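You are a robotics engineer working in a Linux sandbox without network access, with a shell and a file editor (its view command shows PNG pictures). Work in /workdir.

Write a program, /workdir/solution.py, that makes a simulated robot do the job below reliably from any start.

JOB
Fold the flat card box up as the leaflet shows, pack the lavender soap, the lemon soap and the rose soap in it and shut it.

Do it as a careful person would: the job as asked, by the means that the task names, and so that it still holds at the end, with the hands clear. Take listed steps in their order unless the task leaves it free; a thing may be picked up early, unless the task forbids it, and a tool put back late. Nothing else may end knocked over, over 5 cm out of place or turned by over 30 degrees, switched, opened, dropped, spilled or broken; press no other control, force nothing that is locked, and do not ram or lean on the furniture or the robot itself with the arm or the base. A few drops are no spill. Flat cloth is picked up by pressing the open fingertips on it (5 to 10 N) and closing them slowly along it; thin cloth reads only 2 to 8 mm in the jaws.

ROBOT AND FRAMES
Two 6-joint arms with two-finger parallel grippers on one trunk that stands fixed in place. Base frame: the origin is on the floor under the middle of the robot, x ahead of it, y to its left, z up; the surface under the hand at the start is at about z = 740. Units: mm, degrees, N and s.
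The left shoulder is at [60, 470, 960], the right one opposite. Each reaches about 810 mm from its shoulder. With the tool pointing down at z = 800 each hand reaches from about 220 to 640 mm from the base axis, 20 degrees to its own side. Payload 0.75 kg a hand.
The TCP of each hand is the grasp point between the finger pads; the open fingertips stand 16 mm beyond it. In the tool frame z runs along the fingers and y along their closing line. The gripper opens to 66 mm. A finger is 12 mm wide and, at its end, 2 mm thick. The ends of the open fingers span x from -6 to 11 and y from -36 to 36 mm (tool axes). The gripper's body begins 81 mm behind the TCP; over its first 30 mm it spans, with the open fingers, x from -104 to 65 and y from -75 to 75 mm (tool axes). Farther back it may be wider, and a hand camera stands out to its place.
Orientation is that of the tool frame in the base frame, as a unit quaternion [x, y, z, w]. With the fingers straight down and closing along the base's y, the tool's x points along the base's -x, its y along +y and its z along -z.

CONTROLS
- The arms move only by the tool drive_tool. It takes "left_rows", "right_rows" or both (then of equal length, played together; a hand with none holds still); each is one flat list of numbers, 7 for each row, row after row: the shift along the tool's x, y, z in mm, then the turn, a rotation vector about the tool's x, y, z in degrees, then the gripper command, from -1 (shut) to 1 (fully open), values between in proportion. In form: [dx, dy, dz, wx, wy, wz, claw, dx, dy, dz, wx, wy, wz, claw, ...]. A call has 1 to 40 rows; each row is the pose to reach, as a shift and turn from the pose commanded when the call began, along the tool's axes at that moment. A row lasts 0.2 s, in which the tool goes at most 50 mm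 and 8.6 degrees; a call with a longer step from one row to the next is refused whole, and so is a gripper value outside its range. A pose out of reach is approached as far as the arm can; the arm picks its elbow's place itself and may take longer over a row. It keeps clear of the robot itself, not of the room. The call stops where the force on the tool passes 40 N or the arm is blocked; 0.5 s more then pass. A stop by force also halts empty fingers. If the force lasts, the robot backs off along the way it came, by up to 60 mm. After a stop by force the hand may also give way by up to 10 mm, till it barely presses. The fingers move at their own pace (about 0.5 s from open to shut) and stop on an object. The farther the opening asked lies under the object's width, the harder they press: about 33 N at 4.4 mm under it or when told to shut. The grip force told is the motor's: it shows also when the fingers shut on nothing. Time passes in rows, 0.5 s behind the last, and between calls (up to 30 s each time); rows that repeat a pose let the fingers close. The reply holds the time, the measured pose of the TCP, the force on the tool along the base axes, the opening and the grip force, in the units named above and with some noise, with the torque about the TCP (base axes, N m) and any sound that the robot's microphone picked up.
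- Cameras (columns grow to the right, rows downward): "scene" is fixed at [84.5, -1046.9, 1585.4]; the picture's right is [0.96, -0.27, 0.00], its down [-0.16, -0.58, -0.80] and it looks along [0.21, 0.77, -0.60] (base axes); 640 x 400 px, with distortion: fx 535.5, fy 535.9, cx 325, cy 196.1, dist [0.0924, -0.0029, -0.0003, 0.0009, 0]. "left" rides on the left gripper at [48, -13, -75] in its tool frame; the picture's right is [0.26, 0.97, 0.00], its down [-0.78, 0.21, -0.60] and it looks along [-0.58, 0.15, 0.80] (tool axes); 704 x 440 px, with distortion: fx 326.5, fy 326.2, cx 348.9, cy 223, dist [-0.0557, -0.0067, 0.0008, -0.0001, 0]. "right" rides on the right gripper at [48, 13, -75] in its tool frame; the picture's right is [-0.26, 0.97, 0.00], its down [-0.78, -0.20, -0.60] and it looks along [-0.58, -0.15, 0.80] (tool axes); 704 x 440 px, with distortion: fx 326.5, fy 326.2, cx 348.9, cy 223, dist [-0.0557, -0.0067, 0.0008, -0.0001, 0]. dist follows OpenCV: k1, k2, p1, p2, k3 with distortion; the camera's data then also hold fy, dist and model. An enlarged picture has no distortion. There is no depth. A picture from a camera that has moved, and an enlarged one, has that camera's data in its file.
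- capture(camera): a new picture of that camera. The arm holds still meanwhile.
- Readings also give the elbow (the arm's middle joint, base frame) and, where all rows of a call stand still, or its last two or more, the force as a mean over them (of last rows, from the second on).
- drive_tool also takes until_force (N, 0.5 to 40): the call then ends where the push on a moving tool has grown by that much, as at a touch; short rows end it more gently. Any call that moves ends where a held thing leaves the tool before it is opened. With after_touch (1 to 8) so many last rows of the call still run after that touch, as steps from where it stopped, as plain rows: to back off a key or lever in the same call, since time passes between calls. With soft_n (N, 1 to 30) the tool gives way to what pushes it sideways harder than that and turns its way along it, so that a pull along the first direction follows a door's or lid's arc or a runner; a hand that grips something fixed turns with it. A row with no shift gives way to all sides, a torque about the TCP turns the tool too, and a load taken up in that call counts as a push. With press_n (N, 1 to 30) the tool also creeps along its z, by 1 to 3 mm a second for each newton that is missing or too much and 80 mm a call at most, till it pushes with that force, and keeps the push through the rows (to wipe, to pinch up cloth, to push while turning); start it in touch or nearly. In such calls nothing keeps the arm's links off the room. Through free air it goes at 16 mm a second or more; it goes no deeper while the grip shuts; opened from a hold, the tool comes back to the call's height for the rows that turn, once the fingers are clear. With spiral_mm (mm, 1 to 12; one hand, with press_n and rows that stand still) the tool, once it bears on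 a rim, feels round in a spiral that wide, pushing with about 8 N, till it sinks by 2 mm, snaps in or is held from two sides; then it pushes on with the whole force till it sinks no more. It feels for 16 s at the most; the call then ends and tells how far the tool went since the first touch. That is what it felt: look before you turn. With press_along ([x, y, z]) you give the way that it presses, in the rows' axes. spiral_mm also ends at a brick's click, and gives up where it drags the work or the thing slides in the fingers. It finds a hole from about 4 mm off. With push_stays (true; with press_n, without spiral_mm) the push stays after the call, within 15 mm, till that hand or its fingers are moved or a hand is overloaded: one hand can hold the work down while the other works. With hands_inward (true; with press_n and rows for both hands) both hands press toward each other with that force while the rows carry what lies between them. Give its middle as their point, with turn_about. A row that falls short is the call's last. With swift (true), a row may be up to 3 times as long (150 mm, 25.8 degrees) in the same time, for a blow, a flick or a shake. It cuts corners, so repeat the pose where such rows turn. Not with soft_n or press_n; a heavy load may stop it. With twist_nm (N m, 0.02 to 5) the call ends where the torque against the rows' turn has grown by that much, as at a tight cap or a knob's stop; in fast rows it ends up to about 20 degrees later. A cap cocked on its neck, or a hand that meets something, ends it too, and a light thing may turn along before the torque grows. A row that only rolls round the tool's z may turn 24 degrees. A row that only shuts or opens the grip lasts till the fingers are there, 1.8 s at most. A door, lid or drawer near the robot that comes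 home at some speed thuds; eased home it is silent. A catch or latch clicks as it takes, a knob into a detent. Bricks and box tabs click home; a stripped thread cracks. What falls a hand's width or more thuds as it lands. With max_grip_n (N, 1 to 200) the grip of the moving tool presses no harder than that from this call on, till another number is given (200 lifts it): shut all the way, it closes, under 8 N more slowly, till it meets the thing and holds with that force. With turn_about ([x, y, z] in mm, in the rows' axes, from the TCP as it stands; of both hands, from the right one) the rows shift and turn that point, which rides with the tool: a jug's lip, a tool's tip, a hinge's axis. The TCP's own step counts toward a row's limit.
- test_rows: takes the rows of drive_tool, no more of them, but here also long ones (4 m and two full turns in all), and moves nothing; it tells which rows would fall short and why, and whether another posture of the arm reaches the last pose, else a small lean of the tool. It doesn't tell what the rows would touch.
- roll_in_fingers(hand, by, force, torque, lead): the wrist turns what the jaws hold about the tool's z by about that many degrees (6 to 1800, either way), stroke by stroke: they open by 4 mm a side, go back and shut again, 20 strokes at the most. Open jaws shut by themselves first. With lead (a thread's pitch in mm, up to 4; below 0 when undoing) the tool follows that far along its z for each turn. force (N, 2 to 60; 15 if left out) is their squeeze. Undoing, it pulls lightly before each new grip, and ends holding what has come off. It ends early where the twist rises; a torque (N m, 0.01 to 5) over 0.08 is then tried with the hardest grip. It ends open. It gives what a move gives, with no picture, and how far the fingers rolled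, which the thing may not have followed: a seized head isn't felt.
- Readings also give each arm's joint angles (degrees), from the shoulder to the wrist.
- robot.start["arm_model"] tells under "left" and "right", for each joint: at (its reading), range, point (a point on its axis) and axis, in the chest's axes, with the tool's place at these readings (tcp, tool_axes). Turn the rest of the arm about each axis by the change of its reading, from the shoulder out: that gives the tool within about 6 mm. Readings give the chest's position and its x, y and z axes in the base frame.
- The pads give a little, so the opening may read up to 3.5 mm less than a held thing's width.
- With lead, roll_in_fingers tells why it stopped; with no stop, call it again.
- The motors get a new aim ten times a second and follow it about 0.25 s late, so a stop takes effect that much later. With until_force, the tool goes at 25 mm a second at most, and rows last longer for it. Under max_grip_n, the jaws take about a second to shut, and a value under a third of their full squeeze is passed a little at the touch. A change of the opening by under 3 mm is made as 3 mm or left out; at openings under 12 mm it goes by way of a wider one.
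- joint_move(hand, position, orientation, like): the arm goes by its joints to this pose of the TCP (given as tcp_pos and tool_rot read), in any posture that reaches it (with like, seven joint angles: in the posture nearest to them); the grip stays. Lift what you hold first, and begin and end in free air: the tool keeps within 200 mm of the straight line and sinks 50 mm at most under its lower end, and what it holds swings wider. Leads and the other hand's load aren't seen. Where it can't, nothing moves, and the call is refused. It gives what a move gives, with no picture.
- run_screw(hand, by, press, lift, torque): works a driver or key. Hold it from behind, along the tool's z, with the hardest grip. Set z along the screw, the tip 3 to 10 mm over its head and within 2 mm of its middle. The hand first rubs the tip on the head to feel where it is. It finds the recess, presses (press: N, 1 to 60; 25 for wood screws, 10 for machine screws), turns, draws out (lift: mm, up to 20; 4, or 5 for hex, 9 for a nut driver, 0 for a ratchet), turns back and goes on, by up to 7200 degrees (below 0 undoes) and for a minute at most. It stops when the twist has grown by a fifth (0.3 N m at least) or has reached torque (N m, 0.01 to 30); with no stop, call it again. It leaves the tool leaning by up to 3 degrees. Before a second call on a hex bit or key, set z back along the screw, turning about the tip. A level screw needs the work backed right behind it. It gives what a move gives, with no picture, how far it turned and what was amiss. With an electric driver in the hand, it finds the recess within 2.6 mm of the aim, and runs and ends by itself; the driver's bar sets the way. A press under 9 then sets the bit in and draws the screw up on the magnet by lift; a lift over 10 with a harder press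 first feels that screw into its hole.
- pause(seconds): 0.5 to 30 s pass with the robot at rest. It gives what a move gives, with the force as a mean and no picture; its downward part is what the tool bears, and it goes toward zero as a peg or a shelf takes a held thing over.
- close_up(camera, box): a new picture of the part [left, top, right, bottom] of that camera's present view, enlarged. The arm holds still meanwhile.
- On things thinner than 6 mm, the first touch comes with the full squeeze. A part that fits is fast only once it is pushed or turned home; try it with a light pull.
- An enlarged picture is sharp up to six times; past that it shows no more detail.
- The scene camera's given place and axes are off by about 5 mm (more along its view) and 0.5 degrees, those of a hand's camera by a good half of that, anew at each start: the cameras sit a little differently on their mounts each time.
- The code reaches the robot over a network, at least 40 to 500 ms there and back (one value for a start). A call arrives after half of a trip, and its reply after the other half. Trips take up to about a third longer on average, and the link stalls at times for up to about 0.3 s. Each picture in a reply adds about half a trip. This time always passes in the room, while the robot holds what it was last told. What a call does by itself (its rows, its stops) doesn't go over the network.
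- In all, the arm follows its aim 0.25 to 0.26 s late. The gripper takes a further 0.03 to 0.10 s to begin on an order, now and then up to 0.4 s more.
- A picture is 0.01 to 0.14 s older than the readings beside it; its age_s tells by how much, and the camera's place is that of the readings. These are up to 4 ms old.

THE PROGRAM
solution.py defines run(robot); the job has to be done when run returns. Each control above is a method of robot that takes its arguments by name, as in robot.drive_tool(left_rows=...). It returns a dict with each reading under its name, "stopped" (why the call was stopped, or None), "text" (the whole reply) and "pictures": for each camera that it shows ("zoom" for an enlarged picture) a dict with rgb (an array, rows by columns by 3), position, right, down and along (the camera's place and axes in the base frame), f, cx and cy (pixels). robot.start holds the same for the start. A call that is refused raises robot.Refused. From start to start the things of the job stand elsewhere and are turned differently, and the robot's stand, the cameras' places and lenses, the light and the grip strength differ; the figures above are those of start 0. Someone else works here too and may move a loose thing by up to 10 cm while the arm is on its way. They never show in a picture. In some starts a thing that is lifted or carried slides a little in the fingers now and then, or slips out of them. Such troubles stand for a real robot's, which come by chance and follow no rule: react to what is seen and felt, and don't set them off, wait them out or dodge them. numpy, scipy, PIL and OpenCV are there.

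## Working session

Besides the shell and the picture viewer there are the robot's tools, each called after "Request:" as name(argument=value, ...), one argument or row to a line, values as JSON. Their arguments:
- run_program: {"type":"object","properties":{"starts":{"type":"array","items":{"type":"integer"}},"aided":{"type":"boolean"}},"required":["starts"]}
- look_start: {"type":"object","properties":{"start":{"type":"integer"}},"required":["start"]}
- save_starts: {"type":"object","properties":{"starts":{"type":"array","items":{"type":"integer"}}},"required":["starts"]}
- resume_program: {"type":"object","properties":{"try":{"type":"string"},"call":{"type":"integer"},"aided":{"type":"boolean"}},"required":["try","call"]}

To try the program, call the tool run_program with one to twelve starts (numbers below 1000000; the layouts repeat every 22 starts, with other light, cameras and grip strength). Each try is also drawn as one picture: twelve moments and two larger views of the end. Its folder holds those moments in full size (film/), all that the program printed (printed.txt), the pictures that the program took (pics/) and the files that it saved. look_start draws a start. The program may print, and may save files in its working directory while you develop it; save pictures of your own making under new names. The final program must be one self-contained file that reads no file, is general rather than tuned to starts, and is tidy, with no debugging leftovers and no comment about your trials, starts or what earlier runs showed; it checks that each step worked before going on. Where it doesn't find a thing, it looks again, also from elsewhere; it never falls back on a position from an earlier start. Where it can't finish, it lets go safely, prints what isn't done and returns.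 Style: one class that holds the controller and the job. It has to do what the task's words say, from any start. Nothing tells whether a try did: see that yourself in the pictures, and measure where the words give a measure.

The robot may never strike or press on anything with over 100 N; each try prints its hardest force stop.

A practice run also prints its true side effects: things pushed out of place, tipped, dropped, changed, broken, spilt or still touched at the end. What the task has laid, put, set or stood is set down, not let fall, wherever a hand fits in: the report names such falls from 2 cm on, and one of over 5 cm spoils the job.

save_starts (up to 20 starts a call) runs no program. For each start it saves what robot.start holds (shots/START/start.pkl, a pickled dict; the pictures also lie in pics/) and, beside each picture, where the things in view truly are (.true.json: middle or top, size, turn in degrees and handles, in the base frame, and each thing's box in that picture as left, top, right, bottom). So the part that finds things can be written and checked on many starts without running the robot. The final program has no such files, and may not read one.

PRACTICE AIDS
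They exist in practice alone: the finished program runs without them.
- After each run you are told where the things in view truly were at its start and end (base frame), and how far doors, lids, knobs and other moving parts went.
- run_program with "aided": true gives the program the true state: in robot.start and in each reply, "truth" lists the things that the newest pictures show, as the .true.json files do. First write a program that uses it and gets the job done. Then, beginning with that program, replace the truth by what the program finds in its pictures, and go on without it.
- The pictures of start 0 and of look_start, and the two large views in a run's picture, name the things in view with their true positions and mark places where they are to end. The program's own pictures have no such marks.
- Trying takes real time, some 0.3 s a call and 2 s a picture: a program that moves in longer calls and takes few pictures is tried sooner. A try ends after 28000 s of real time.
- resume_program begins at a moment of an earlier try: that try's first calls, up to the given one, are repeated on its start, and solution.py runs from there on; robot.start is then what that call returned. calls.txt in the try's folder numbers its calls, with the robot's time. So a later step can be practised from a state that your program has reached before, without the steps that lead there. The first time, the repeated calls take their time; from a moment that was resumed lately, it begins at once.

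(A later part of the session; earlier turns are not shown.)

```bash
cd /workdir; cat src/1_geo.py src/2_ctl.py
```

```text
"""Folds a flat card box as its leaflet shows, packs three soaps in it and shuts it.

Poses are 4 x 4 matrices in mm, angles are in degrees. The box's own frame lies under the middle
of its floor, with y toward the front wall and z up.
"""
import heapq
import re
from collections import namedtuple
from itertools import product

import cv2
import numpy as np
from scipy.ndimage import distance_transform_edt, map_coordinates
from scipy.optimize import least_squares
from scipy.spatial.transform import Rotation


def rotation(axis, degrees):
    c, s = np.cos(np.radians(degrees)), np.sin(np.radians(degrees))
    i, j = (axis + 1) % 3, (axis + 2) % 3
    m = np.zeros(np.shape(degrees) + (4, 4))
    m[..., 3, 3] = m[..., axis, axis] = 1
    m[..., i, i] = m[..., j, j] = c
    m[..., j, i], m[..., i, j] = s, -s
    return m


def rx(degrees):
    return rotation(0, degrees)


def ry(degrees):
    return rotation(1, degrees)


def rz(degrees):
    return rotation(2, degrees)


def shift(x, y, z):
    m = np.eye(4)
    m[:3, 3] = x, y, z
    return m


inv = np.linalg.inv


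def apply(pose, points):
    return np.asarray(points, float) @ np.swapaxes(pose[..., :3, :3], -1, -2) + (
        pose[..., None, :3, 3] if np.ndim(points) > 1 else pose[..., :3, 3])


def unit(v):
    return v / (np.linalg.norm(v, axis=-1, keepdims=True) + 1e-9)


def to_vector(pose):
    """A pose as shift and rotation vector."""
    return np.r_[pose[:3, 3], Rotation.from_matrix(pose[:3, :3]).as_rotvec(degrees=True)]


def to_pose(vector):
    pose = shift(*vector[:3])
    pose[:3, :3] = cv2.Rodrigues(np.radians(vector[3:6]))[0]
    return pose


def blend(a, b, t):
    return a @ to_pose(t * to_vector(inv(a) @ b))


def heading(v):
    return np.degrees(np.arctan2(v[..., 1], v[..., 0]))


def pointing(azimuth, tilt, roll):
    """The tool's orientation when it points down, tilted toward an azimuth."""
    return rz(azimuth) @ ry(180 - tilt) @ rz(roll)


def distance_map(blocked):
    """Each square's distance from the blocked ones, below zero among them."""
    return (distance_transform_edt(~blocked) - distance_transform_edt(blocked)) * CELL


# The arms.
HANDS = ('left', 'right')
OTHER = {'left': 'right', 'right': 'left'}
SIGN = {'left': -1, 'right': 1}
SHOULDER = {'left': np.array([60, 470, 960.]), 'right': np.array([60, -470, 960.])}
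UPPER_ARM, FOREARM, WRIST = (59.55, 0, 300), 300, 199.7
JOINT_MIN = np.array([-175, -104, 2, -175, -105, -175.])
JOINT_MAX = np.array([175, 70, 178, 175, 126, 175.])
JOINT_FRICTION = np.array([.23, .75, .55, .2, .2, .4])      # degrees by which a joint trails
JOINT_STIFFNESS = np.array([1.33, 4.3, 3.7, 1.05, 1.25, .5])  # N m per degree
PLATE_FRONT, PLATE_BOTTOM, PLATE_TOP = 171, 773, 833        # the plate that carries the arms
TIP = np.array([2.5, 0, 16.])                               # between the fingertips, tool frame
OPEN = 66.

# Spheres (x, y, z, radius) that fill a finger and the rest of a hand, in the tool frame.
FINGER = np.array([(2.5, 1.5, 12, 4), (-.5, 3.5, 5, 4.5), (5.5, 3.5, 5, 4.5), (-3, 6, -5, 6), (7, 6, -5, 6),
                   (-6, 9, -16, 8), (9, 9, -16, 8), (-10, 12, -28, 10), (12, 12, -28, 10),
                   (-14, 15, -42, 12), (15, 15, -42, 12), (-17, 16, -58, 13), (17, 16, -58, 13)])
PALM = np.array([(x, y, -90, 18) for x in (-7, 7) for y in (-61, -37, -12, 12, 37, 61)]
                + [(55, -13, -86, 18), (55, 13, -86, 18), (32, 0, -103, 22), (-92, 0, -118, 35),
                   (-52, 0, -122, 24), (-4, -14, -115, 33), (-4, 14, -115, 33)])
CUFF = np.array([(0, 0, z, 38) for z in (-152, -180, -205)])
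FINGERS = np.stack([FINGER, FINGER * [1, -1, 1, 1]], 1).reshape(-1, 4)
SLEEVE = np.array([(0, 0, z, 36) for z in range(0, FOREARM, 45)])      # in the forearm's frame
ARM = np.array([(0, 0, 190, 42), (0, 0, 245, 42), (0, 0, 300, 42)])     # in the upper arm's frame
RADII = np.vstack([FINGERS, PALM, CUFF, SLEEVE, ARM])[:, 3]

# The table, and a map of it in small squares.
TABLE, TALLEST, CELL = 740., 280., 5.
MAP = np.stack(np.meshgrid(np.arange(-100, 900, CELL), np.arange(-800, 800, CELL), TABLE, indexing='ij'), -1)[:, :, 0]

# The card: each panel with its parent, its hinge's middle, the heading from the hinge to the
# panel's far edge, and its outline, all as they lie in the flat blank.
CARD = 3.
Panel = namedtuple('Panel', 'parent hinge heading outline')


def both_halves(half):
    return half + [(-x, y) for x, y in reversed(half)]


def mirrored_pair(name, parent, hinge, head, outline):
    return {name + end: Panel(parent and parent.replace('*', end), (s * hinge[0], hinge[1]),
                              90 + s * (head - 90), [(s * x, y) for x, y in outline[::s]])
            for end, s in (('+', 1), ('-', -1))}


PANELS = {
    'floor': Panel(None, (0, 0), 0, both_halves([(91.5, -96.5), (91.5, 96.5)])),
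    **mirrored_pair('side', 'floor', (91.5, 0), 0, [(91.5, -93), (139.2, -93), (139.2, 93), (91.5, 93)]),
    **mirrored_pair('front ear', 'side*', (115, 93), 90,
                    [(94.3, 93), (137.3, 93), (137.3, 133.3), (127.2, 153.2), (94.3, 153.2)]),
    **mirrored_pair('back ear', 'side*', (115, -93.5), -90,
                    [(94.3, -148), (127.3, -148), (137.3, -128), (137.3, -93), (94.3, -93)]),
    'front wall': Panel('floor', (0, 96.5), 90, both_halves([(92.5, 96.5), (92.5, 144.5)])),
    'wall top': Panel('front wall', (0, 144.5), 90, both_halves([(88.7, 144.5), (88.5, 151.5)])),
    'inner wall': Panel('wall top', (0, 151.5), 90, both_halves([
        (88.4, 151.5), (85.9, 197.3), (67.7, 197.3), (66, 200.3), (34, 200.3), (32.3, 197.3)])),
    'back wall': Panel('floor', (0, -96.5), -90, both_halves([(91.3, -145), (91.3, -96.5)])),
    'lid': Panel('back wall', (0, -145), -90, both_halves([(87.5, -327), (87.5, -145)])),
    **mirrored_pair('wing', 'lid', (87.3, -240), 0,
                    [(87.5, -319.8), (126.7, -304.8), (126.7, -194.5), (121.8, -184), (116.1, -174),
                     (110, -165), (103, -157.2), (95, -151.9), (87.5, -150.3)]),
    'flap': Panel('lid', (0, -327), -90, both_halves([(70.3, -366.6), (81.5, -327)])),
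}
NAMES = list(PANELS)
# A hinge's frame has x toward the panel's far edge and y along the crease.
HINGE = {n: shift(*p.hinge, CARD / 2) @ rz(p.heading) for n, p in PANELS.items()}
LOCAL = {n: apply(inv(HINGE[n]), [(x, y, CARD / 2) for x, y in p.outline]) for n, p in PANELS.items()}
LENGTH = {n: LOCAL[n][:, 0].max() for n in NAMES}
EXTENT = np.array([[LOCAL[n].min(0), LOCAL[n].max(0)] for n in NAMES])
LINK = {n: inv(HINGE[p.parent]) @ HINGE[n] for n, p in PANELS.items() if p.parent}
# Panels that hang on one another, and how much each crease bends while the first stays below ELASTIC degrees.
CHAINS = {'front wall': {'front wall': 1, 'wall top': .9, 'inner wall': .85},
          'back wall': {'back wall': 1, 'lid': .85, 'flap': .2}}
LID = ['back wall', 'lid', 'wing+', 'wing-', 'flap']
ELASTIC = 12.
INNER_EDGE = 45.8       # the inner wall's length beside its tabs
FLOOR_SPOTS = list(product(range(-60, 61, 30), repeat=2))


def rim_samples():
    """Points along the panels' edges: panel number, point, direction along the edge and out of it."""
    found = []
    for number, name in enumerate(NAMES):
        for a, b in zip(LOCAL[name], np.roll(LOCAL[name], -1, 0)):
            along = unit(b - a)
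            found += [(number, a + along * t, along, np.cross(along, [0, 0, 1]))
                      for t in np.arange(2.5, np.linalg.norm(b - a) - 2, 4)]
    return [np.array(column) for column in zip(*found)]


RIM_PANEL, RIM_POINT, RIM_ALONG, RIM_OUT = rim_samples()

# The soaps: their size, the board's thickness, and the hue of their ends against their white band,
# as a heading in the plane of red over green and blue over green.
SOAP, BOARD, LIFT = np.array([75, 46, 22.]), 10., 65.
SLOTS = [shift(x, y, CARD + SOAP[2]) @ rz(turn) for x, y, turn in (
    (35, -46, 90), (-35, -46, 90), (0, 34, 0), (-35, 40, 90), (35, 40, 90), (0, 40, 90), (0, -46, 90), (0, -40, 0))]
HUES = {'lavender': 59, 'lemon': -85, 'rose': 12}

# A picture without distortion, its camera, and its pixels sorted by colour.
View = namedtuple('View', 'rgb lens pose warmth table card')
# A waypoint: the tool's pose, the opening, and the force that the fingertips are to exert.
Way = namedtuple('Way', 'pose gap force', defaults=[(0., 0., 0.)])
# A waypoint in the box's frame, with its speed (none: a rest), the hinges' angles there, the
# direction in which a lag is to be made up by more force, the limit of the jaws' squeeze, the angle
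# by which the other hand tips the box forward meanwhile, and whether that hand still holds the box.
Key = namedtuple('Key', 'pose gap force speed angles track squeeze tip held',
                 defaults=[(0., 0., 0.), 60., {}, None, 200., 0., True])
# A step: its optional lists of keys, each with the spots to hold the floor at (none: the box is held
# by a wall), and the panels that move.
Step = namedtuple('Step', 'options moving')
# One way of doing a step: the working hand and its keys, and how the other hand holds the card.
Plan = namedtuple('Plan', 'margin hand keys hold pinch')
UP = np.array([0, 0, 1.])


def tip_at(point, orientation, gap=0., finger=0):
    """The tool's pose that puts one fingertip (+1 or -1), or the spot between them, at a point."""
    pose = orientation.copy()
    pose[..., :3, 3] = point - orientation[..., :3, :3] @ (TIP + [0, finger * gap / 2, 0])
    return pose


# Ways to grip a soap, tilted along it and leaning across it, and how awkward each is.
GRIPS, GRIP_EFFORTS = map(np.array, zip(*[
    (rz(end) @ tip_at([0, 0, 6.5 + abs(lean) / 4 - SOAP[2]], rx(lean) @ pointing(0, tilt, flip)), tilt + 3 * abs(lean))
    for tilt, lean, end, flip in product((0, 14, 25, 34), (0, 7, -7, 13, -13), (0, 180), (0, 180))]))


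class Trouble(Exception):
    """A step could not be made as planned."""


class BoxPacker:
    """The controller of the two arms and the job."""

    def __init__(self, robot):
        self.robot = robot
        self.joints = {}                                    # as read
        self.read(robot.start)
        self.offset = {h: np.zeros(6) for h in HANDS}       # true joint angles less those read
        self.mount0 = {h: inv(self.fk(h, self.joints[h])) @ self.camera_pose(robot.start['pictures'][h])
                       for h in HANDS}
        self.mount = dict(self.mount0)
        self.optics = {h: (self.lens(robot.start['pictures'][h]), robot.start['pictures'][h]['rgb'].shape[1::-1])
                       for h in HANDS}
        self.aim = dict(self.joints)                        # where the joints are wanted
        self.commanded = {h: self.fk(h, self.joints[h]) for h in HANDS}
        self.unsure = set()                                 # hands whose commanded pose a stop has changed
        self.slip = {h: np.zeros(6) for h in HANDS}         # which way each joint moved last
        self.gap = {h: OPEN for h in HANDS}
        self.force = {h: np.zeros(3) for h in HANDS}
        self.holding = {}                                   # the poses in which hands hold the card
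        self.pinching = dict.fromkeys(HANDS, False)         # whether they do so by a wall
        self.box = shift(0, 0, TABLE)
        self.angles = dict.fromkeys(NAMES, 0.)
        self.room = self.tall = None
        self.soaps = {}                                     # the poses of their tops, as last seen
        self.packed = {}                                    # the same in the box's frame, once they lie in it
        self.random = np.random.default_rng(0)

    # ------------------------------------------------------------------ kinematics

    @staticmethod
    def links(hand, q):
        """The frames of the six joints and of the tool."""
        s = SIGN[hand]
        frames = [shift(*SHOULDER[hand]) @ rz(s * q[..., 0])]
        for step in (ry(q[..., 1]), shift(*UPPER_ARM) @ ry(q[..., 2]), shift(0, 0, FOREARM) @ rz(s * q[..., 3]),
                     ry(q[..., 4]), rz(s * q[..., 5]), shift(0, 0, WRIST)):
            frames.append(frames[-1] @ step)
        return frames

    def fk(self, hand, q):
        return self.links(hand, q)[-1]

    @staticmethod
    def ik(hand, pose):
        """Joint angles with the elbow up and the wrist bent down; NaN where out of reach."""
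        s, upper = SIGN[hand], np.linalg.norm(UPPER_ARM)
        wrist = pose[..., :3, 3] - pose[..., :3, 2] * WRIST - SHOULDER[hand]
        cos = ((wrist ** 2).sum(-1) - upper ** 2 - FOREARM ** 2) / (2 * upper * FOREARM)
        bend = np.arccos(np.where(abs(cos) <= 1, cos, np.nan))
        crank = np.arctan2(UPPER_ARM[0], UPPER_ARM[2])
        q2 = np.degrees(np.arctan2(np.hypot(wrist[..., 0], wrist[..., 1]), wrist[..., 2]) - crank
                        - np.arctan2(FOREARM * np.sin(bend), upper + FOREARM * np.cos(bend)))
        q3 = np.degrees(bend + crank)
        w = ry(-q2 - q3) @ rz(-heading(wrist)) @ pose
        return np.stack([s * heading(wrist), q2, q3, s * heading(w[..., :2, 2]),
                         np.degrees(np.arccos(np.clip(w[..., 2, 2], -1, 1))),
                         s * heading(w[..., 2, :2] * [-1, 1])], -1)

    def yielding(self, hand, q, force):
        """How far the soft joints give under a force that the fingertips exert."""
        frames, s = self.links(hand, q), SIGN[hand]
        axes = np.stack([k * f[..., :3, i] for f, i, k in zip(frames, (2, 1, 1, 2, 1, 2), (s, 1, 1, s, 1, s))], -2)
        arms = apply(frames[-1], TIP)[..., None, :] - np.stack([f[..., :3, 3] for f in frames[:6]], -2)
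        return (np.cross(axes, arms) * np.asarray(force)[..., None, :]).sum(-1) / 1000 / JOINT_STIFFNESS

    @staticmethod
    def sag(q):
        return np.array([0, -.43 - np.sin(np.radians(q[1] + 11.2)), -.55, 0, 0, 0])

    def tool(self, hand):
        """Where the tool truly is."""
        return self.fk(hand, self.joints[hand] + self.offset[hand])

    def wanted(self, hand):
        return self.aim[hand] + self.offset[hand]

    # ------------------------------------------------------------------ driving the arms

    def read(self, reply):
        self.reply = reply
        for hand in HANDS:
            coarse = np.delete(np.array(reply[hand + '_joint angles'], float), 2)
            pose = shift(*reply[hand + '_tcp_pos'])
            pose[:3, :3] = Rotation.from_quat(reply[hand + '_tool_rot']).as_matrix()
            fine = self.ik(hand, pose)
            self.joints[hand] = fine if abs(fine - coarse).max() < 1 else coarse

    def settle(self, hand, q):
        """Commands true joint angles outright, so that the commanded pose is known again."""
        q = q - self.offset[hand]
        pose = self.fk(hand, q + self.sag(q))
        self.read(self.robot.joint_move(hand=hand, position=list(pose[:3, 3]), like=list(np.insert(q, 2, 0)),
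                                        orientation=list(Rotation.from_matrix(pose[:3, :3]).as_quat())))
        self.commanded[hand], self.aim[hand], self.force[hand] = pose, q, np.zeros(3)
        self.slip[hand] = np.clip((q - self.joints[hand]) / JOINT_FRICTION, -1, 1)
        self.unsure.discard(hand)

    def move(self, paths, speed=60., turn=30., **options):
        """Moves each hand in straight lines through its waypoints, all hands in step."""
        now = {h: Way(self.fk(h, self.wanted(h)), self.gap[h], self.force[h]) for h in paths}
        rows = []
        for k in range(max(map(len, paths.values()))):
            goal = {h: path[min(k, len(path) - 1)] for h, path in paths.items()}
            steps = 1
            for h in paths:
                d = to_vector(inv(now[h].pose) @ goal[h].pose)
                steps = max(steps, 5 * np.linalg.norm(d[:3]) / speed, 5 * np.linalg.norm(d[3:]) / turn,
                            abs(goal[h].gap - now[h].gap) / 20,
                            np.linalg.norm(np.subtract(goal[h].force, now[h].force)) / 2.5)
            for t in np.linspace(0, 1, int(np.ceil(steps - .01)) + 1)[1:]:
                rows.append({h: (self.ik(h, blend(now[h].pose, goal[h].pose, t)),
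                                 now[h].gap + t * (goal[h].gap - now[h].gap),
                                 now[h].force + t * np.subtract(goal[h].force, now[h].force)) for h in paths})
            now = goal
        self.play(rows, **options)

    def play(self, rows, **options):
        """Drives through rows of (true joint angles, opening, force), making up for sag, friction and give."""
        hands = list(rows[0])
        if not all(((q > JOINT_MIN) & (q < JOINT_MAX)).all() for row in rows for q, _, _ in row.values()):
            raise Trouble('a move is out of reach')
        goals = []
        for row in rows:
            goals.append({})
            for h, (true, self.gap[h], self.force[h]) in row.items():
                q = true - self.offset[h]
                self.slip[h] = np.clip(self.slip[h] + (q - self.aim[h]) / .08, -1, 1)
                self.aim[h] = q
                goals[-1][h] = self.fk(h, q + self.sag(q) + JOINT_FRICTION * self.slip[h]
                                       + self.yielding(h, true, self.force[h])), self.gap[h]
        while goals:
            goals = self.drive(goals, options)

    def drive(self, goals, options):
        """Sends as many rows of (commanded pose, opening) as one call takes, and returns the others."""
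        hands, last, rows = list(goals[0]), self.commanded, []
        for goal in goals:
            d = np.array([to_vector(inv(last[h]) @ goal[h][0]) for h in hands])
            parts = int(max(np.linalg.norm(d[:, :3], axis=1).max() / 48, np.linalg.norm(d[:, 3:], axis=1).max() / 8.3))
            rows += [{h: (blend(last[h], goal[h][0], t), goal[h][1]) for h in hands}
                     for t in np.linspace(0, 1, parts + 2)[1:]]
            last = {h: goal[h][0] for h in hands}
        flat = {h + '_rows': [round(float(v), 4) for row in rows[:40] for v in
                              (*to_vector(inv(self.commanded[h]) @ row[h][0]), np.clip(2 * row[h][1] / OPEN - 1, -1, 1))]
                for h in hands}
        self.read(self.robot.drive_tool(**flat, **options))
        why = self.reply['stopped'] or next((v for k, v in self.reply.items() if 'out of reach' in k), None)
        if not why:
            self.commanded.update({h: rows[:40][-1][h][0] for h in hands})
            return rows[40:]
        self.commanded.update({h: self.fk(h, self.joints[h] + .7 * self.sag(self.joints[h])) for h in hands})
        self.unsure.update(hands)
        if slipped := re.search(r'row (\d+).*left the tool', why):
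            return rows[int(slipped[1]):] or rows[-1:]
        for h in hands:
            self.aim[h], self.force[h] = self.joints[h], np.zeros(3)
        raise Trouble(why)

    # ------------------------------------------------------------------ keeping clear

    def panel_frames(self, box=None, **angles):
        """Each panel's frame: its hinge's frame, turned with the panel."""
        angles = {**self.angles, **angles}
        frames = {'floor': (self.box if box is None else box) @ HINGE['floor']}
        for name in NAMES[1:]:
            frames[name] = frames[PANELS[name].parent] @ LINK[name] @ ry(-angles[name])
        return frames

    def spheres(self, hand, q, gap):
        """Centres and radii of spheres that fill an arm: fingers, palm, then the links."""
        frames = self.links(hand, q)
        own = np.vstack([FINGERS, PALM, CUFF])
        spread = np.zeros((len(own), 3))
        spread[:len(FINGERS), 1] = np.sign(FINGERS[:, 1]) / 2
        centres = apply(frames[-1], own[:, :3] + spread * np.asarray(gap)[..., None, None])
        return np.concatenate([centres, apply(frames[2], SLEEVE[:, :3]), apply(frames[1], ARM[:, :3])], -2), RADII

    def off_robot(self, hand, q):
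        """How far an arm keeps from the robot's plate and its own shoulder, truly and as the robot reckons."""
        centres, radii = self.spheres(hand, np.array([q, q - self.offset[hand]]), OPEN)
        ahead = centres[..., 0] - PLATE_FRONT
        above = np.maximum(centres[..., 2] - PLATE_TOP, PLATE_BOTTOM - centres[..., 2])
        plate = np.hypot(np.maximum(ahead, 0), np.maximum(above, 0)) + np.minimum(np.maximum(ahead, above), 0)
        plate[1] -= 4
        shoulder = np.linalg.norm(centres - np.clip(centres, SHOULDER[hand] - 130 * UP, SHOULDER[hand]), axis=-1) - 90
        return (np.minimum(plate, shoulder) - radii).min((0, -1))

    def clearance(self, hand, q, gap, panels=None, tips=0):
        """How far an arm keeps from the robot, the table, things on it and the given panels.

        So many spheres at the fingers' ends may touch the table and the panels."""
        centres, radii = self.spheres(hand, q, gap)
        height = centres[..., 2] - self.box[2, 3]
        room = np.maximum(self.lookup(self.tall, centres) + np.maximum(height - 60, 0) / 4, height - TALLEST)
        room[..., tips:] = np.minimum(room, height)[..., tips:]
        for pose in self.soaps.values():
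            room[..., tips:] = np.minimum(room, self.off_soap(pose, centres))[..., tips:]
        for name, frame in (panels or {}).items():
            local, (low, high) = apply(inv(frame), centres[..., tips:, :]), EXTENT[NAMES.index(name)]
            room[..., tips:] = np.minimum(room[..., tips:], np.linalg.norm(
                local - np.clip(local, low, high), axis=-1) - CARD / 2)
        return np.minimum((room - radii).min(-1), self.off_robot(hand, q))

    @staticmethod
    def off_soap(top, points):
        return np.linalg.norm(np.maximum(abs(apply(inv(top), points) + SOAP[2] / 2 * UP) - SOAP / 2, 0), axis=-1)

    @staticmethod
    def between(a, b, links_only=False):
        """The room between the spheres of two arms."""
        a, b = a.astype(np.float32), b.astype(np.float32)
        square = (a ** 2).sum(-1)[..., None] + (b ** 2).sum(-1)[..., None, :] - 2 * a @ np.swapaxes(b, -1, -2)
        room = np.sqrt(np.maximum(square, 0)) - (RADII + RADII[:, None]).astype(np.float32)
        if links_only:
            room[..., :len(FINGERS) + len(PALM), :len(FINGERS) + len(PALM)] = np.inf
        return room.min((-1, -2))

    def apart(self, hand, q, gap):
        """How far an arm keeps from the other one."""
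        other = OTHER[hand]
        return self.between(self.spheres(hand, q, gap)[0], self.spheres(other, self.wanted(other), self.gap[other])[0])

    @staticmethod
    def ease(q):
        """How far joint angles keep from their limits and from awkward postures, scaled to compare with mm."""
        low, high = np.array([-120, -90, 26, -140, 14, -172]), np.array([120, 68, 172, 140, 122, 172])
        return np.nan_to_num((np.minimum(q - low, high - q) * [2, 4, 1.5, 1, 1.2, 2]).min(-1), nan=-99)

    def travel(self, hand, way):
        """Takes a free hand to a waypoint by a path in joint space that touches nothing."""
        if hand in self.unsure:
            self.settle(hand, self.wanted(hand))
        panels, start, goal = self.panel_frames(), self.wanted(hand), self.ik(hand, way.pose)

        def room(q, gap):
            return np.minimum(self.clearance(hand, q, gap, panels), self.apart(hand, q, gap))

        if self.gap[hand] != way.gap and room(start, way.gap) < min(12, room(start, self.gap[hand]) - 1):
            gap = self.gap[hand]
        else:
            gap = way.gap
        ends = room(np.array([start, goal]), gap) - 3
        nodes = [start, goal, self.ik(hand, self.park_pose(hand))]
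        for q, rise in product((start, goal), (50, 110, 200)):
            nodes.append(self.ik(hand, shift(0, 0, rise) @ self.fk(hand, q)))
        nodes = np.array(nodes)
        nodes = np.vstack([nodes, nodes[self.random.integers(len(nodes), size=120)]
                           + self.random.normal(size=(120, 6)) * [15, 15, 15, 15, 15, 50]])
        usable = (self.ease(nodes) > 0) & (room(nodes, gap) > 20)
        usable[:2] = True
        nodes = nodes[usable]

        def free(a, b):
            q = np.linspace(nodes[a], nodes[b], int(abs(nodes[a] - nodes[b]).max() / 2) + 3)
            middles = self.fk(hand, q)[:, :3, 3]
            needed = np.min([end + np.linalg.norm(middles - self.fk(hand, nodes[i])[:3, 3], axis=1) / 8
                             for i, end in enumerate(ends)], axis=0)
            return (room(q, gap) > np.minimum(needed, 20)).all()

        def length(a, b):
            return np.linalg.norm((nodes[a] - nodes[b]) * [2, 2, 1.5, 1, 1, 1]) + 10

        queue, seen = [(0., 0., [0])], set()
        while queue:
            _, cost, path = heapq.heappop(queue)
            if path[-1] in seen or len(path) > 1 and not free(*path[-2:]):
                continue
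            if path[-1] == 1:
                break
            seen.add(path[-1])
            for n in set(range(len(nodes))) - seen:
                more = cost + length(path[-1], n)
                heapq.heappush(queue, (more + length(n, 1), more, path + [n]))
        else:
            raise Trouble(f'the {hand} hand finds no free path')
        rows = []
        for a, b in zip(nodes[path], nodes[path[1:]]):
            poses = self.fk(hand, np.linspace(a, b, 11))
            d = np.array([to_vector(step) for step in inv(poses[:-1]) @ poses[1:]])
            steps = max(np.linalg.norm(d[:, :3], axis=1).max() / 4.2, np.linalg.norm(d[:, 3:], axis=1).max() / .75)
            rows += [*np.linspace(a, b, int(steps) + 2)[1:], b]
        self.play([{hand: (q, gap, np.zeros(3))} for q in rows] + [{hand: (goal, way.gap, np.zeros(3))}])

    @staticmethod
    def park_pose(hand):
        return shift(340, -440 * SIGN[hand], 1060) @ pointing(10 * SIGN[hand], 0, 0)

    def park(self, *hands):
        """Takes hands out of the way, the higher one first."""
        for hand in sorted(hands, key=lambda hand: -self.tool(hand)[2, 3]):
            if abs(self.wanted(hand) - self.ik(hand, self.park_pose(hand))).max() > 1:
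                self.travel(hand, Way(self.park_pose(hand), self.gap[hand]))

    @staticmethod
    def lookup(grid, points):
        """A map's values under points."""
        index = np.moveaxis(np.nan_to_num(points[..., :2] - MAP[0, 0, :2]), -1, 0) / CELL
        return map_coordinates(grid, index, order=1, mode='nearest')
```

```bash
cd /workdir; cat src/3_vis.py
```

```text
    # ------------------------------------------------------------------ seeing

    @staticmethod
    def camera_pose(picture):
        pose = shift(*picture['position'])
        pose[:3, :3] = np.transpose([picture['right'], picture['down'], picture['along']])
        return pose

    @staticmethod
    def lens(picture):
        return np.array([[picture['f'], 0, picture['cx']], [0, picture.get('fy', picture['f']), picture['cy']],
                         [0, 0, 1]])

    def develop(self, picture, pose):
        """Straightens a picture and tells the green table from the tan card, whatever the colour cast."""
        lens = self.lens(picture)
        rgb = cv2.undistort(np.ascontiguousarray(picture['rgb']), lens, np.array(picture.get('dist', np.zeros(5))))
        rgb = cv2.GaussianBlur(rgb.astype(np.float32), (0, 0), .7)
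        red, green, blue = np.moveaxis(rgb, -1, 0)
        warmth, yellowness = (red - green) / (red + green + 1), (green - blue) / (green + blue + 1)
        plain = (yellowness > .045) & (yellowness < .3) & (green > .5 * np.percentile(green, 85))
        warmth -= np.percentile(warmth[plain], 8) if plain.any() else 0
        return View(rgb, lens, pose, warmth, plain & (warmth < .03), plain & (warmth > .04) & (warmth < .22))

    def capture(self, camera):
        picture = self.robot.capture(camera=camera)['pictures'][camera]
        if camera not in HANDS:
            return self.develop(picture, self.camera_pose(picture))
        self.joints[camera] = self.ik(camera, self.camera_pose(picture) @ inv(self.mount0[camera]))
        return self.develop(picture, self.tool(camera) @ self.mount[camera])

    @staticmethod
    def project(lens, pose, points):
        local = apply(inv(pose), points)
        return local[..., :2] / np.maximum(local[..., 2:], 10) * lens.diagonal()[:2] + lens[:2, 2]

    @staticmethod
    def sample(image, pixels):
        return map_coordinates(image.astype(np.float32), [pixels[..., 1], pixels[..., 0]], order=1)

    def from_above(self, view, image):
        """An image of a view, laid on the map of the table."""
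        return self.sample(image, self.project(view.lens, view.pose, MAP.reshape(-1, 3))).reshape(MAP.shape[:2])

    def footprint(self, box, eye=1e6 * UP):
        """The squares of the map that the card hides from an eye."""
        covered = np.zeros(MAP.shape[:2], np.uint8)
        for name, frame in self.panel_frames(box).items():
            rays = apply(frame, LOCAL[name]) - eye
            corners = eye + rays * (box[2, 3] - eye[2]) / np.minimum(rays[:, 2:], -30)
            cv2.fillPoly(covered, [np.round((corners - MAP[0, 0])[:, 1::-1] / CELL * 16).astype(np.int32)], 1, shift=4)
        return covered > 0

    def find_card(self, views, headings):
        """The pose in which the card's outline best parts card from table in these views, and how well."""
        seen = sum(self.from_above(v, v.card) - self.from_above(v, v.table) for v in views).clip(-1, 1)
        middle, half, found = np.array(MAP.shape[:2]) // 2, 85, []
        eye = views[0].pose[:3, 3] - self.box[:3, 3] + MAP[tuple(middle)]
        for turn in headings:
            depth = distance_map(~self.footprint(shift(*MAP[tuple(middle)]) @ rz(turn), eye))
            depth = depth[middle[0] - half:middle[0] + half + 1, middle[1] - half:middle[1] + half + 1]
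            pattern = np.where(abs(depth) < 35, np.sign(depth), .1 * (depth > 0))
            score = cv2.filter2D(seen, -1, pattern, borderType=cv2.BORDER_CONSTANT) / abs(pattern).sum()
            best = np.unravel_index(score.argmax(), score.shape)
            found.append((score[best], turn, *MAP[best][:2]))
        score, turn, x, y = max(found)
        return shift(x, y, self.box[2, 3]) @ rz(turn), score

    def rim(self, frames, points=RIM_POINT, chosen=slice(None)):
        """Points given in the frames of the rim's panels, in the base frame."""
        return apply(np.array(list(frames.values()))[RIM_PANEL[chosen]], points[:, None])[:, 0]

    def silhouette(self, view, frames):
        """The rim's samples on the card's silhouette: numbers, points, pixels and outward normals."""
        def pixels(points):
            return self.project(view.lens, view.pose, self.rim(frames, points))

        middle, face = pixels(RIM_POINT), np.array([0, 0, CARD / 2])
        normals = unit((pixels(RIM_POINT + RIM_ALONG) - middle)[:, ::-1] * [1, -1])
        normals *= np.sign(((pixels(RIM_POINT + RIM_OUT) - middle) * normals).sum(1))[:, None]
        points = RIM_POINT + face * np.sign(((pixels(RIM_POINT + face) - middle) * normals).sum(1))[:, None]
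        covered = np.zeros(view.warmth.shape, np.uint8)
        for name, frame in frames.items():
            corners = self.project(view.lens, view.pose, apply(frame, np.vstack([LOCAL[name] + face,
                                                                                 LOCAL[name] - face])))
            cv2.fillConvexPoly(covered, cv2.convexHull(np.round(corners).astype(np.int32)), 1)
        places = pixels(points)
        free = sum(self.sample(covered, places + step * normals) for step in (3, 6)) == 0
        chosen = np.flatnonzero(free & (places > 0).all(1) & (places < covered.shape[::-1]).all(1))
        return chosen, points[chosen], places[chosen], normals[chosen]

    def borders(self, view, frames, reach):
        """Pairs the silhouette's samples with borders of card and table within reach."""
        chosen, points, places, normals = self.silhouette(view, frames)
        steps = np.arange(-reach - 4, reach + 4.1, .5)
        lines = places[:, None] + normals[:, None] * steps[:, None]
        warmth = self.sample(view.warmth, lines)
        drop = (warmth[:, 6:-10] - warmth[:, 10:-6]) * (
            self.sample(view.card, lines[:, :-16]) * self.sample(view.table, lines[:, 16:]) > .5)
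        best, row = drop[:, 1:-1].argmax(1) + 1, np.arange(len(drop))
        before, peak, after = (drop[row, best + k] for k in (-1, 0, 1))
        offsets = steps[best + 8] + np.clip((before - after) / (4 * (before - 2 * peak + after) - 1e-9), -.25, .25)
        good = peak > .015
        return chosen[good], points[good], (places + normals * offsets[:, None])[good], normals[good]

    def fit_card(self, views, box, leeway, hinges=(), reaches=(24, 14, 8, 4, 3)):
        """Fits the box's pose and the hinges whose angles are given to its silhouette in views.

        leeway says how far the pose may stray in each of its six ways.
        Returns the pose, the angles and the number of samples that agree."""
        guess = np.r_[np.zeros(6), [hinges[name] for name in hinges]]
        spread, x, errors = np.r_[leeway, np.full(len(hinges), 15)], guess, np.zeros(0)

        def frames(x):
            return self.panel_frames(box @ to_pose(x[:6]), **dict(zip(hinges, x[6:])))

        def residuals(x):
            placed = frames(x)
            return np.concatenate([((self.project(v.lens, v.pose, self.rim(placed, points, chosen)) - pixels)
                                    * normals).sum(1) for v, (chosen, points, pixels, normals) in zip(views, pairs)])

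        for reach in reaches:
            pairs = [self.borders(view, frames(x), reach) for view in views]
            soft = max(reach / 6, .5)
            x = least_squares(lambda x: np.r_[np.arcsinh(residuals(x) / soft) * 2, (x - guess) / spread * 3], x,
                              loss='cauchy' if reach < 20 else 'linear', f_scale=3, x_scale=spread, max_nfev=12).x
            errors = residuals(x)
        return box @ to_pose(x[:6]), dict(zip(hinges, x[6:])), (abs(errors) < 1.2).sum()

    def viewpoints(self, hand, points, near=210, far=330, count=2000):
        """Free postures in which a hand's camera faces points, and the share of them that each sees."""
        middle, uniform, other = points.mean(0), self.random.uniform, OTHER[hand]
        poses = pointing(heading(middle - SHOULDER[hand]) + uniform(-75, 75, count), uniform(0, 55, count),
                         uniform(-170, 170, count))
        cameras = poses @ self.mount[hand]
        gaze = unit(cameras[:, :3, 2] - uniform(0, .3, (count, 1)) * cameras[:, :3, 1])
        poses[:, :3, 3] = (middle + uniform(-30, 30, (count, 3)) - gaze * uniform(near, far, (count, 1))
                           - cameras[:, :3, 3])
        q = self.ik(hand, poses)
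        q = q[(self.ease(q) > 8) & (gaze[:, 2] < -.65)]
        q = q[np.minimum(self.clearance(hand, q, OPEN, self.panel_frames()), self.apart(hand, q, OPEN)) > 35]
        cameras, (lens, size) = self.fk(hand, q) @ self.mount[hand], self.optics[hand]
        pixels = self.project(lens, cameras, points)
        seen = ((pixels > 10) & (pixels < np.subtract(size, 10))).all(-1)
        eyes = cameras[:, None, :3, 3]
        rays = points - eyes
        seen &= (eyes + rays * (PLATE_TOP - eyes[..., 2:]) / rays[..., 2:])[..., 0] > PLATE_FRONT
        seen &= points[:, 0] > PLATE_FRONT
        seen &= (pixels[..., 1] < .62 * size[1]) | (abs(pixels[..., 0] / size[0] - .5) < .1)
        own, radii = self.spheres(hand, q, OPEN)
        for centres, sizes in ((own[:, :len(FINGERS)], radii[:len(FINGERS)] + 3),
                               self.spheres(other, self.wanted(other), self.gap[other])):
            along = np.maximum(unit(rays) @ np.swapaxes(centres - eyes, -1, -2), 0)
            seen &= (((centres - eyes) ** 2).sum(-1)[:, None] - along ** 2 > sizes ** 2).all(-1)
        return q, seen.mean(1)

    def outer_rim(self):
        """Some points of the card's silhouette as seen from straight above."""
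        frames = self.panel_frames()
        points = self.rim(frames)
        return points[self.lookup(distance_map(~self.footprint(self.box)), points) < 6][::5]

    def survey(self, hand, count=7):
        """Pictures of the flat blank from postures that differ much: the joints' readings, views and fits."""
        q, share = self.viewpoints(hand, self.outer_rim())
        q = q[share > .7 * share.max(initial=0)]
        if len(q) < count:
            raise Trouble('the blank cannot be seen well enough')
        chosen = [q[q[:, 5].argmin()]]
        while len(chosen) < count:
            chosen.append(q[np.linalg.norm((q[:, None] - chosen) * [2, 1.5, 1, 1, 1, .6], axis=-1).min(1).argmax()])
        found = []
        for posture in sorted(chosen, key=lambda posture: posture[5]):
            self.travel(hand, Way(self.fk(hand, posture), OPEN))
            view = self.capture(hand)
            box, _ = self.find_card([view], heading(self.box[:3, 0]) + np.arange(-12, 13, 3))
            box, _, agreeing = self.fit_card([view], box, [100, 100, 50, 20, 20, 30], reaches=(36, 24, 14, 8, 4, 3, 3))
            if agreeing > 80:
                found.append((hand, self.joints[hand], view, inv(view.pose) @ box))
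        if len(found) < 4:
            raise Trouble('the blank is not where it seemed to be')
        self.park(hand)
        return found

    def calibrate(self, sightings, touches=()):
        """Finds the joints' offsets, the cameras' mounts and the blank's pose that explain what was seen and felt."""
        ahead, start = shift(0, 0, 150), self.box

        def unpack(x):
            self.box = start @ shift(*x[:3]) @ rz(x[3])
            for hand, (offset, mount) in zip(HANDS, x[4:].reshape(2, 2, 6)):
                self.offset[hand], self.mount[hand] = offset, self.mount0[hand] @ to_pose(mount)

        def residuals(x):
            unpack(x)
            errors = [to_vector(inv(self.fk(h, q + self.offset[h]) @ self.mount[h] @ ahead) @ self.box
                                @ inv(sighted) @ ahead) * [2, 2, 2, 8, 8, 8] for h, q, _, sighted in sightings]
            heights = [apply(self.fk(h, q + self.offset[h]), TIP)[2] - self.box[2, 3] - CARD for h, q in touches]
            return np.r_[np.ravel(errors), np.multiply(heights, 5), x[4:] / np.tile([1, 1, 1, 2, 2, 2, 3, 3, 4, .4, .4, .4], 2),
                         (self.box[2, 3] - TABLE) / 3]

        fit = least_squares(residuals, np.zeros(28), loss='soft_l1', f_scale=2)
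        unpack(fit.x)
        return np.median(abs(fit.fun[:6 * len(sightings)]))

    def map_table(self, views):
        """Maps the free top of the table, and the tall white leaflet on it."""
        free, white = self.footprint(self.box), np.zeros(MAP.shape[:2], bool)
        for view in views:
            low, high = view.rgb.min(-1), view.rgb.max(-1)
            free |= self.from_above(view, view.table) > .9
            white |= self.from_above(view, ~view.table & ~view.card & (low > .75 * high)
                                     & (low > .6 * np.percentile(high, 85))) > .5
        free = distance_map(distance_map(free) < 12) < -12
        top = cv2.fillConvexPoly(np.zeros(free.shape, np.uint8),
                                 cv2.convexHull(np.argwhere(free)[:, ::-1].astype(np.int32)), 1) > 0
        self.room = distance_map(~free & ~(top & (MAP[..., 0] < PLATE_FRONT + 15)))
        white = distance_map(distance_map(white & ~free) < 30) < -30
        broad = distance_map(distance_map(white) < -65) < 100
        self.tall = distance_map(broad & ~free & (MAP[..., 0] > PLATE_FRONT + 100) & (distance_map(top) < 120))

    def get_bearings(self):
        """Finds the blank, learns the true places of hands and cameras from it, and maps the table."""
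        views = [self.develop(p, self.camera_pose(p)) for p in [self.robot.start['pictures']['scene']]]
        for hand in HANDS:
            self.settle(hand, self.ik(hand, self.park_pose(hand)))
        views.append(self.capture('scene'))
        self.box, score = self.find_card(views, range(0, 360, 4))
        if score < .3:
            self.box, score = self.find_card(views + [self.capture(hand) for hand in HANDS], range(0, 360, 4))
        self.tall = distance_map((distance_map(self.footprint(self.box)) > 90) & (MAP[..., 0] > PLATE_FRONT + 100))
        sightings = self.survey('right') + self.survey('left')
        error = self.calibrate(sightings)
        if error > 2:
            raise Trouble('the cameras do not agree on where the blank lies')
        views += [view._replace(pose=self.box @ inv(sighted)) for _, _, view, sighted in sightings]
        self.map_table(views)
        self.calibrate(sightings, [(hand, self.touch_floor(hand)) for hand in HANDS])
        return views, sightings, error
```

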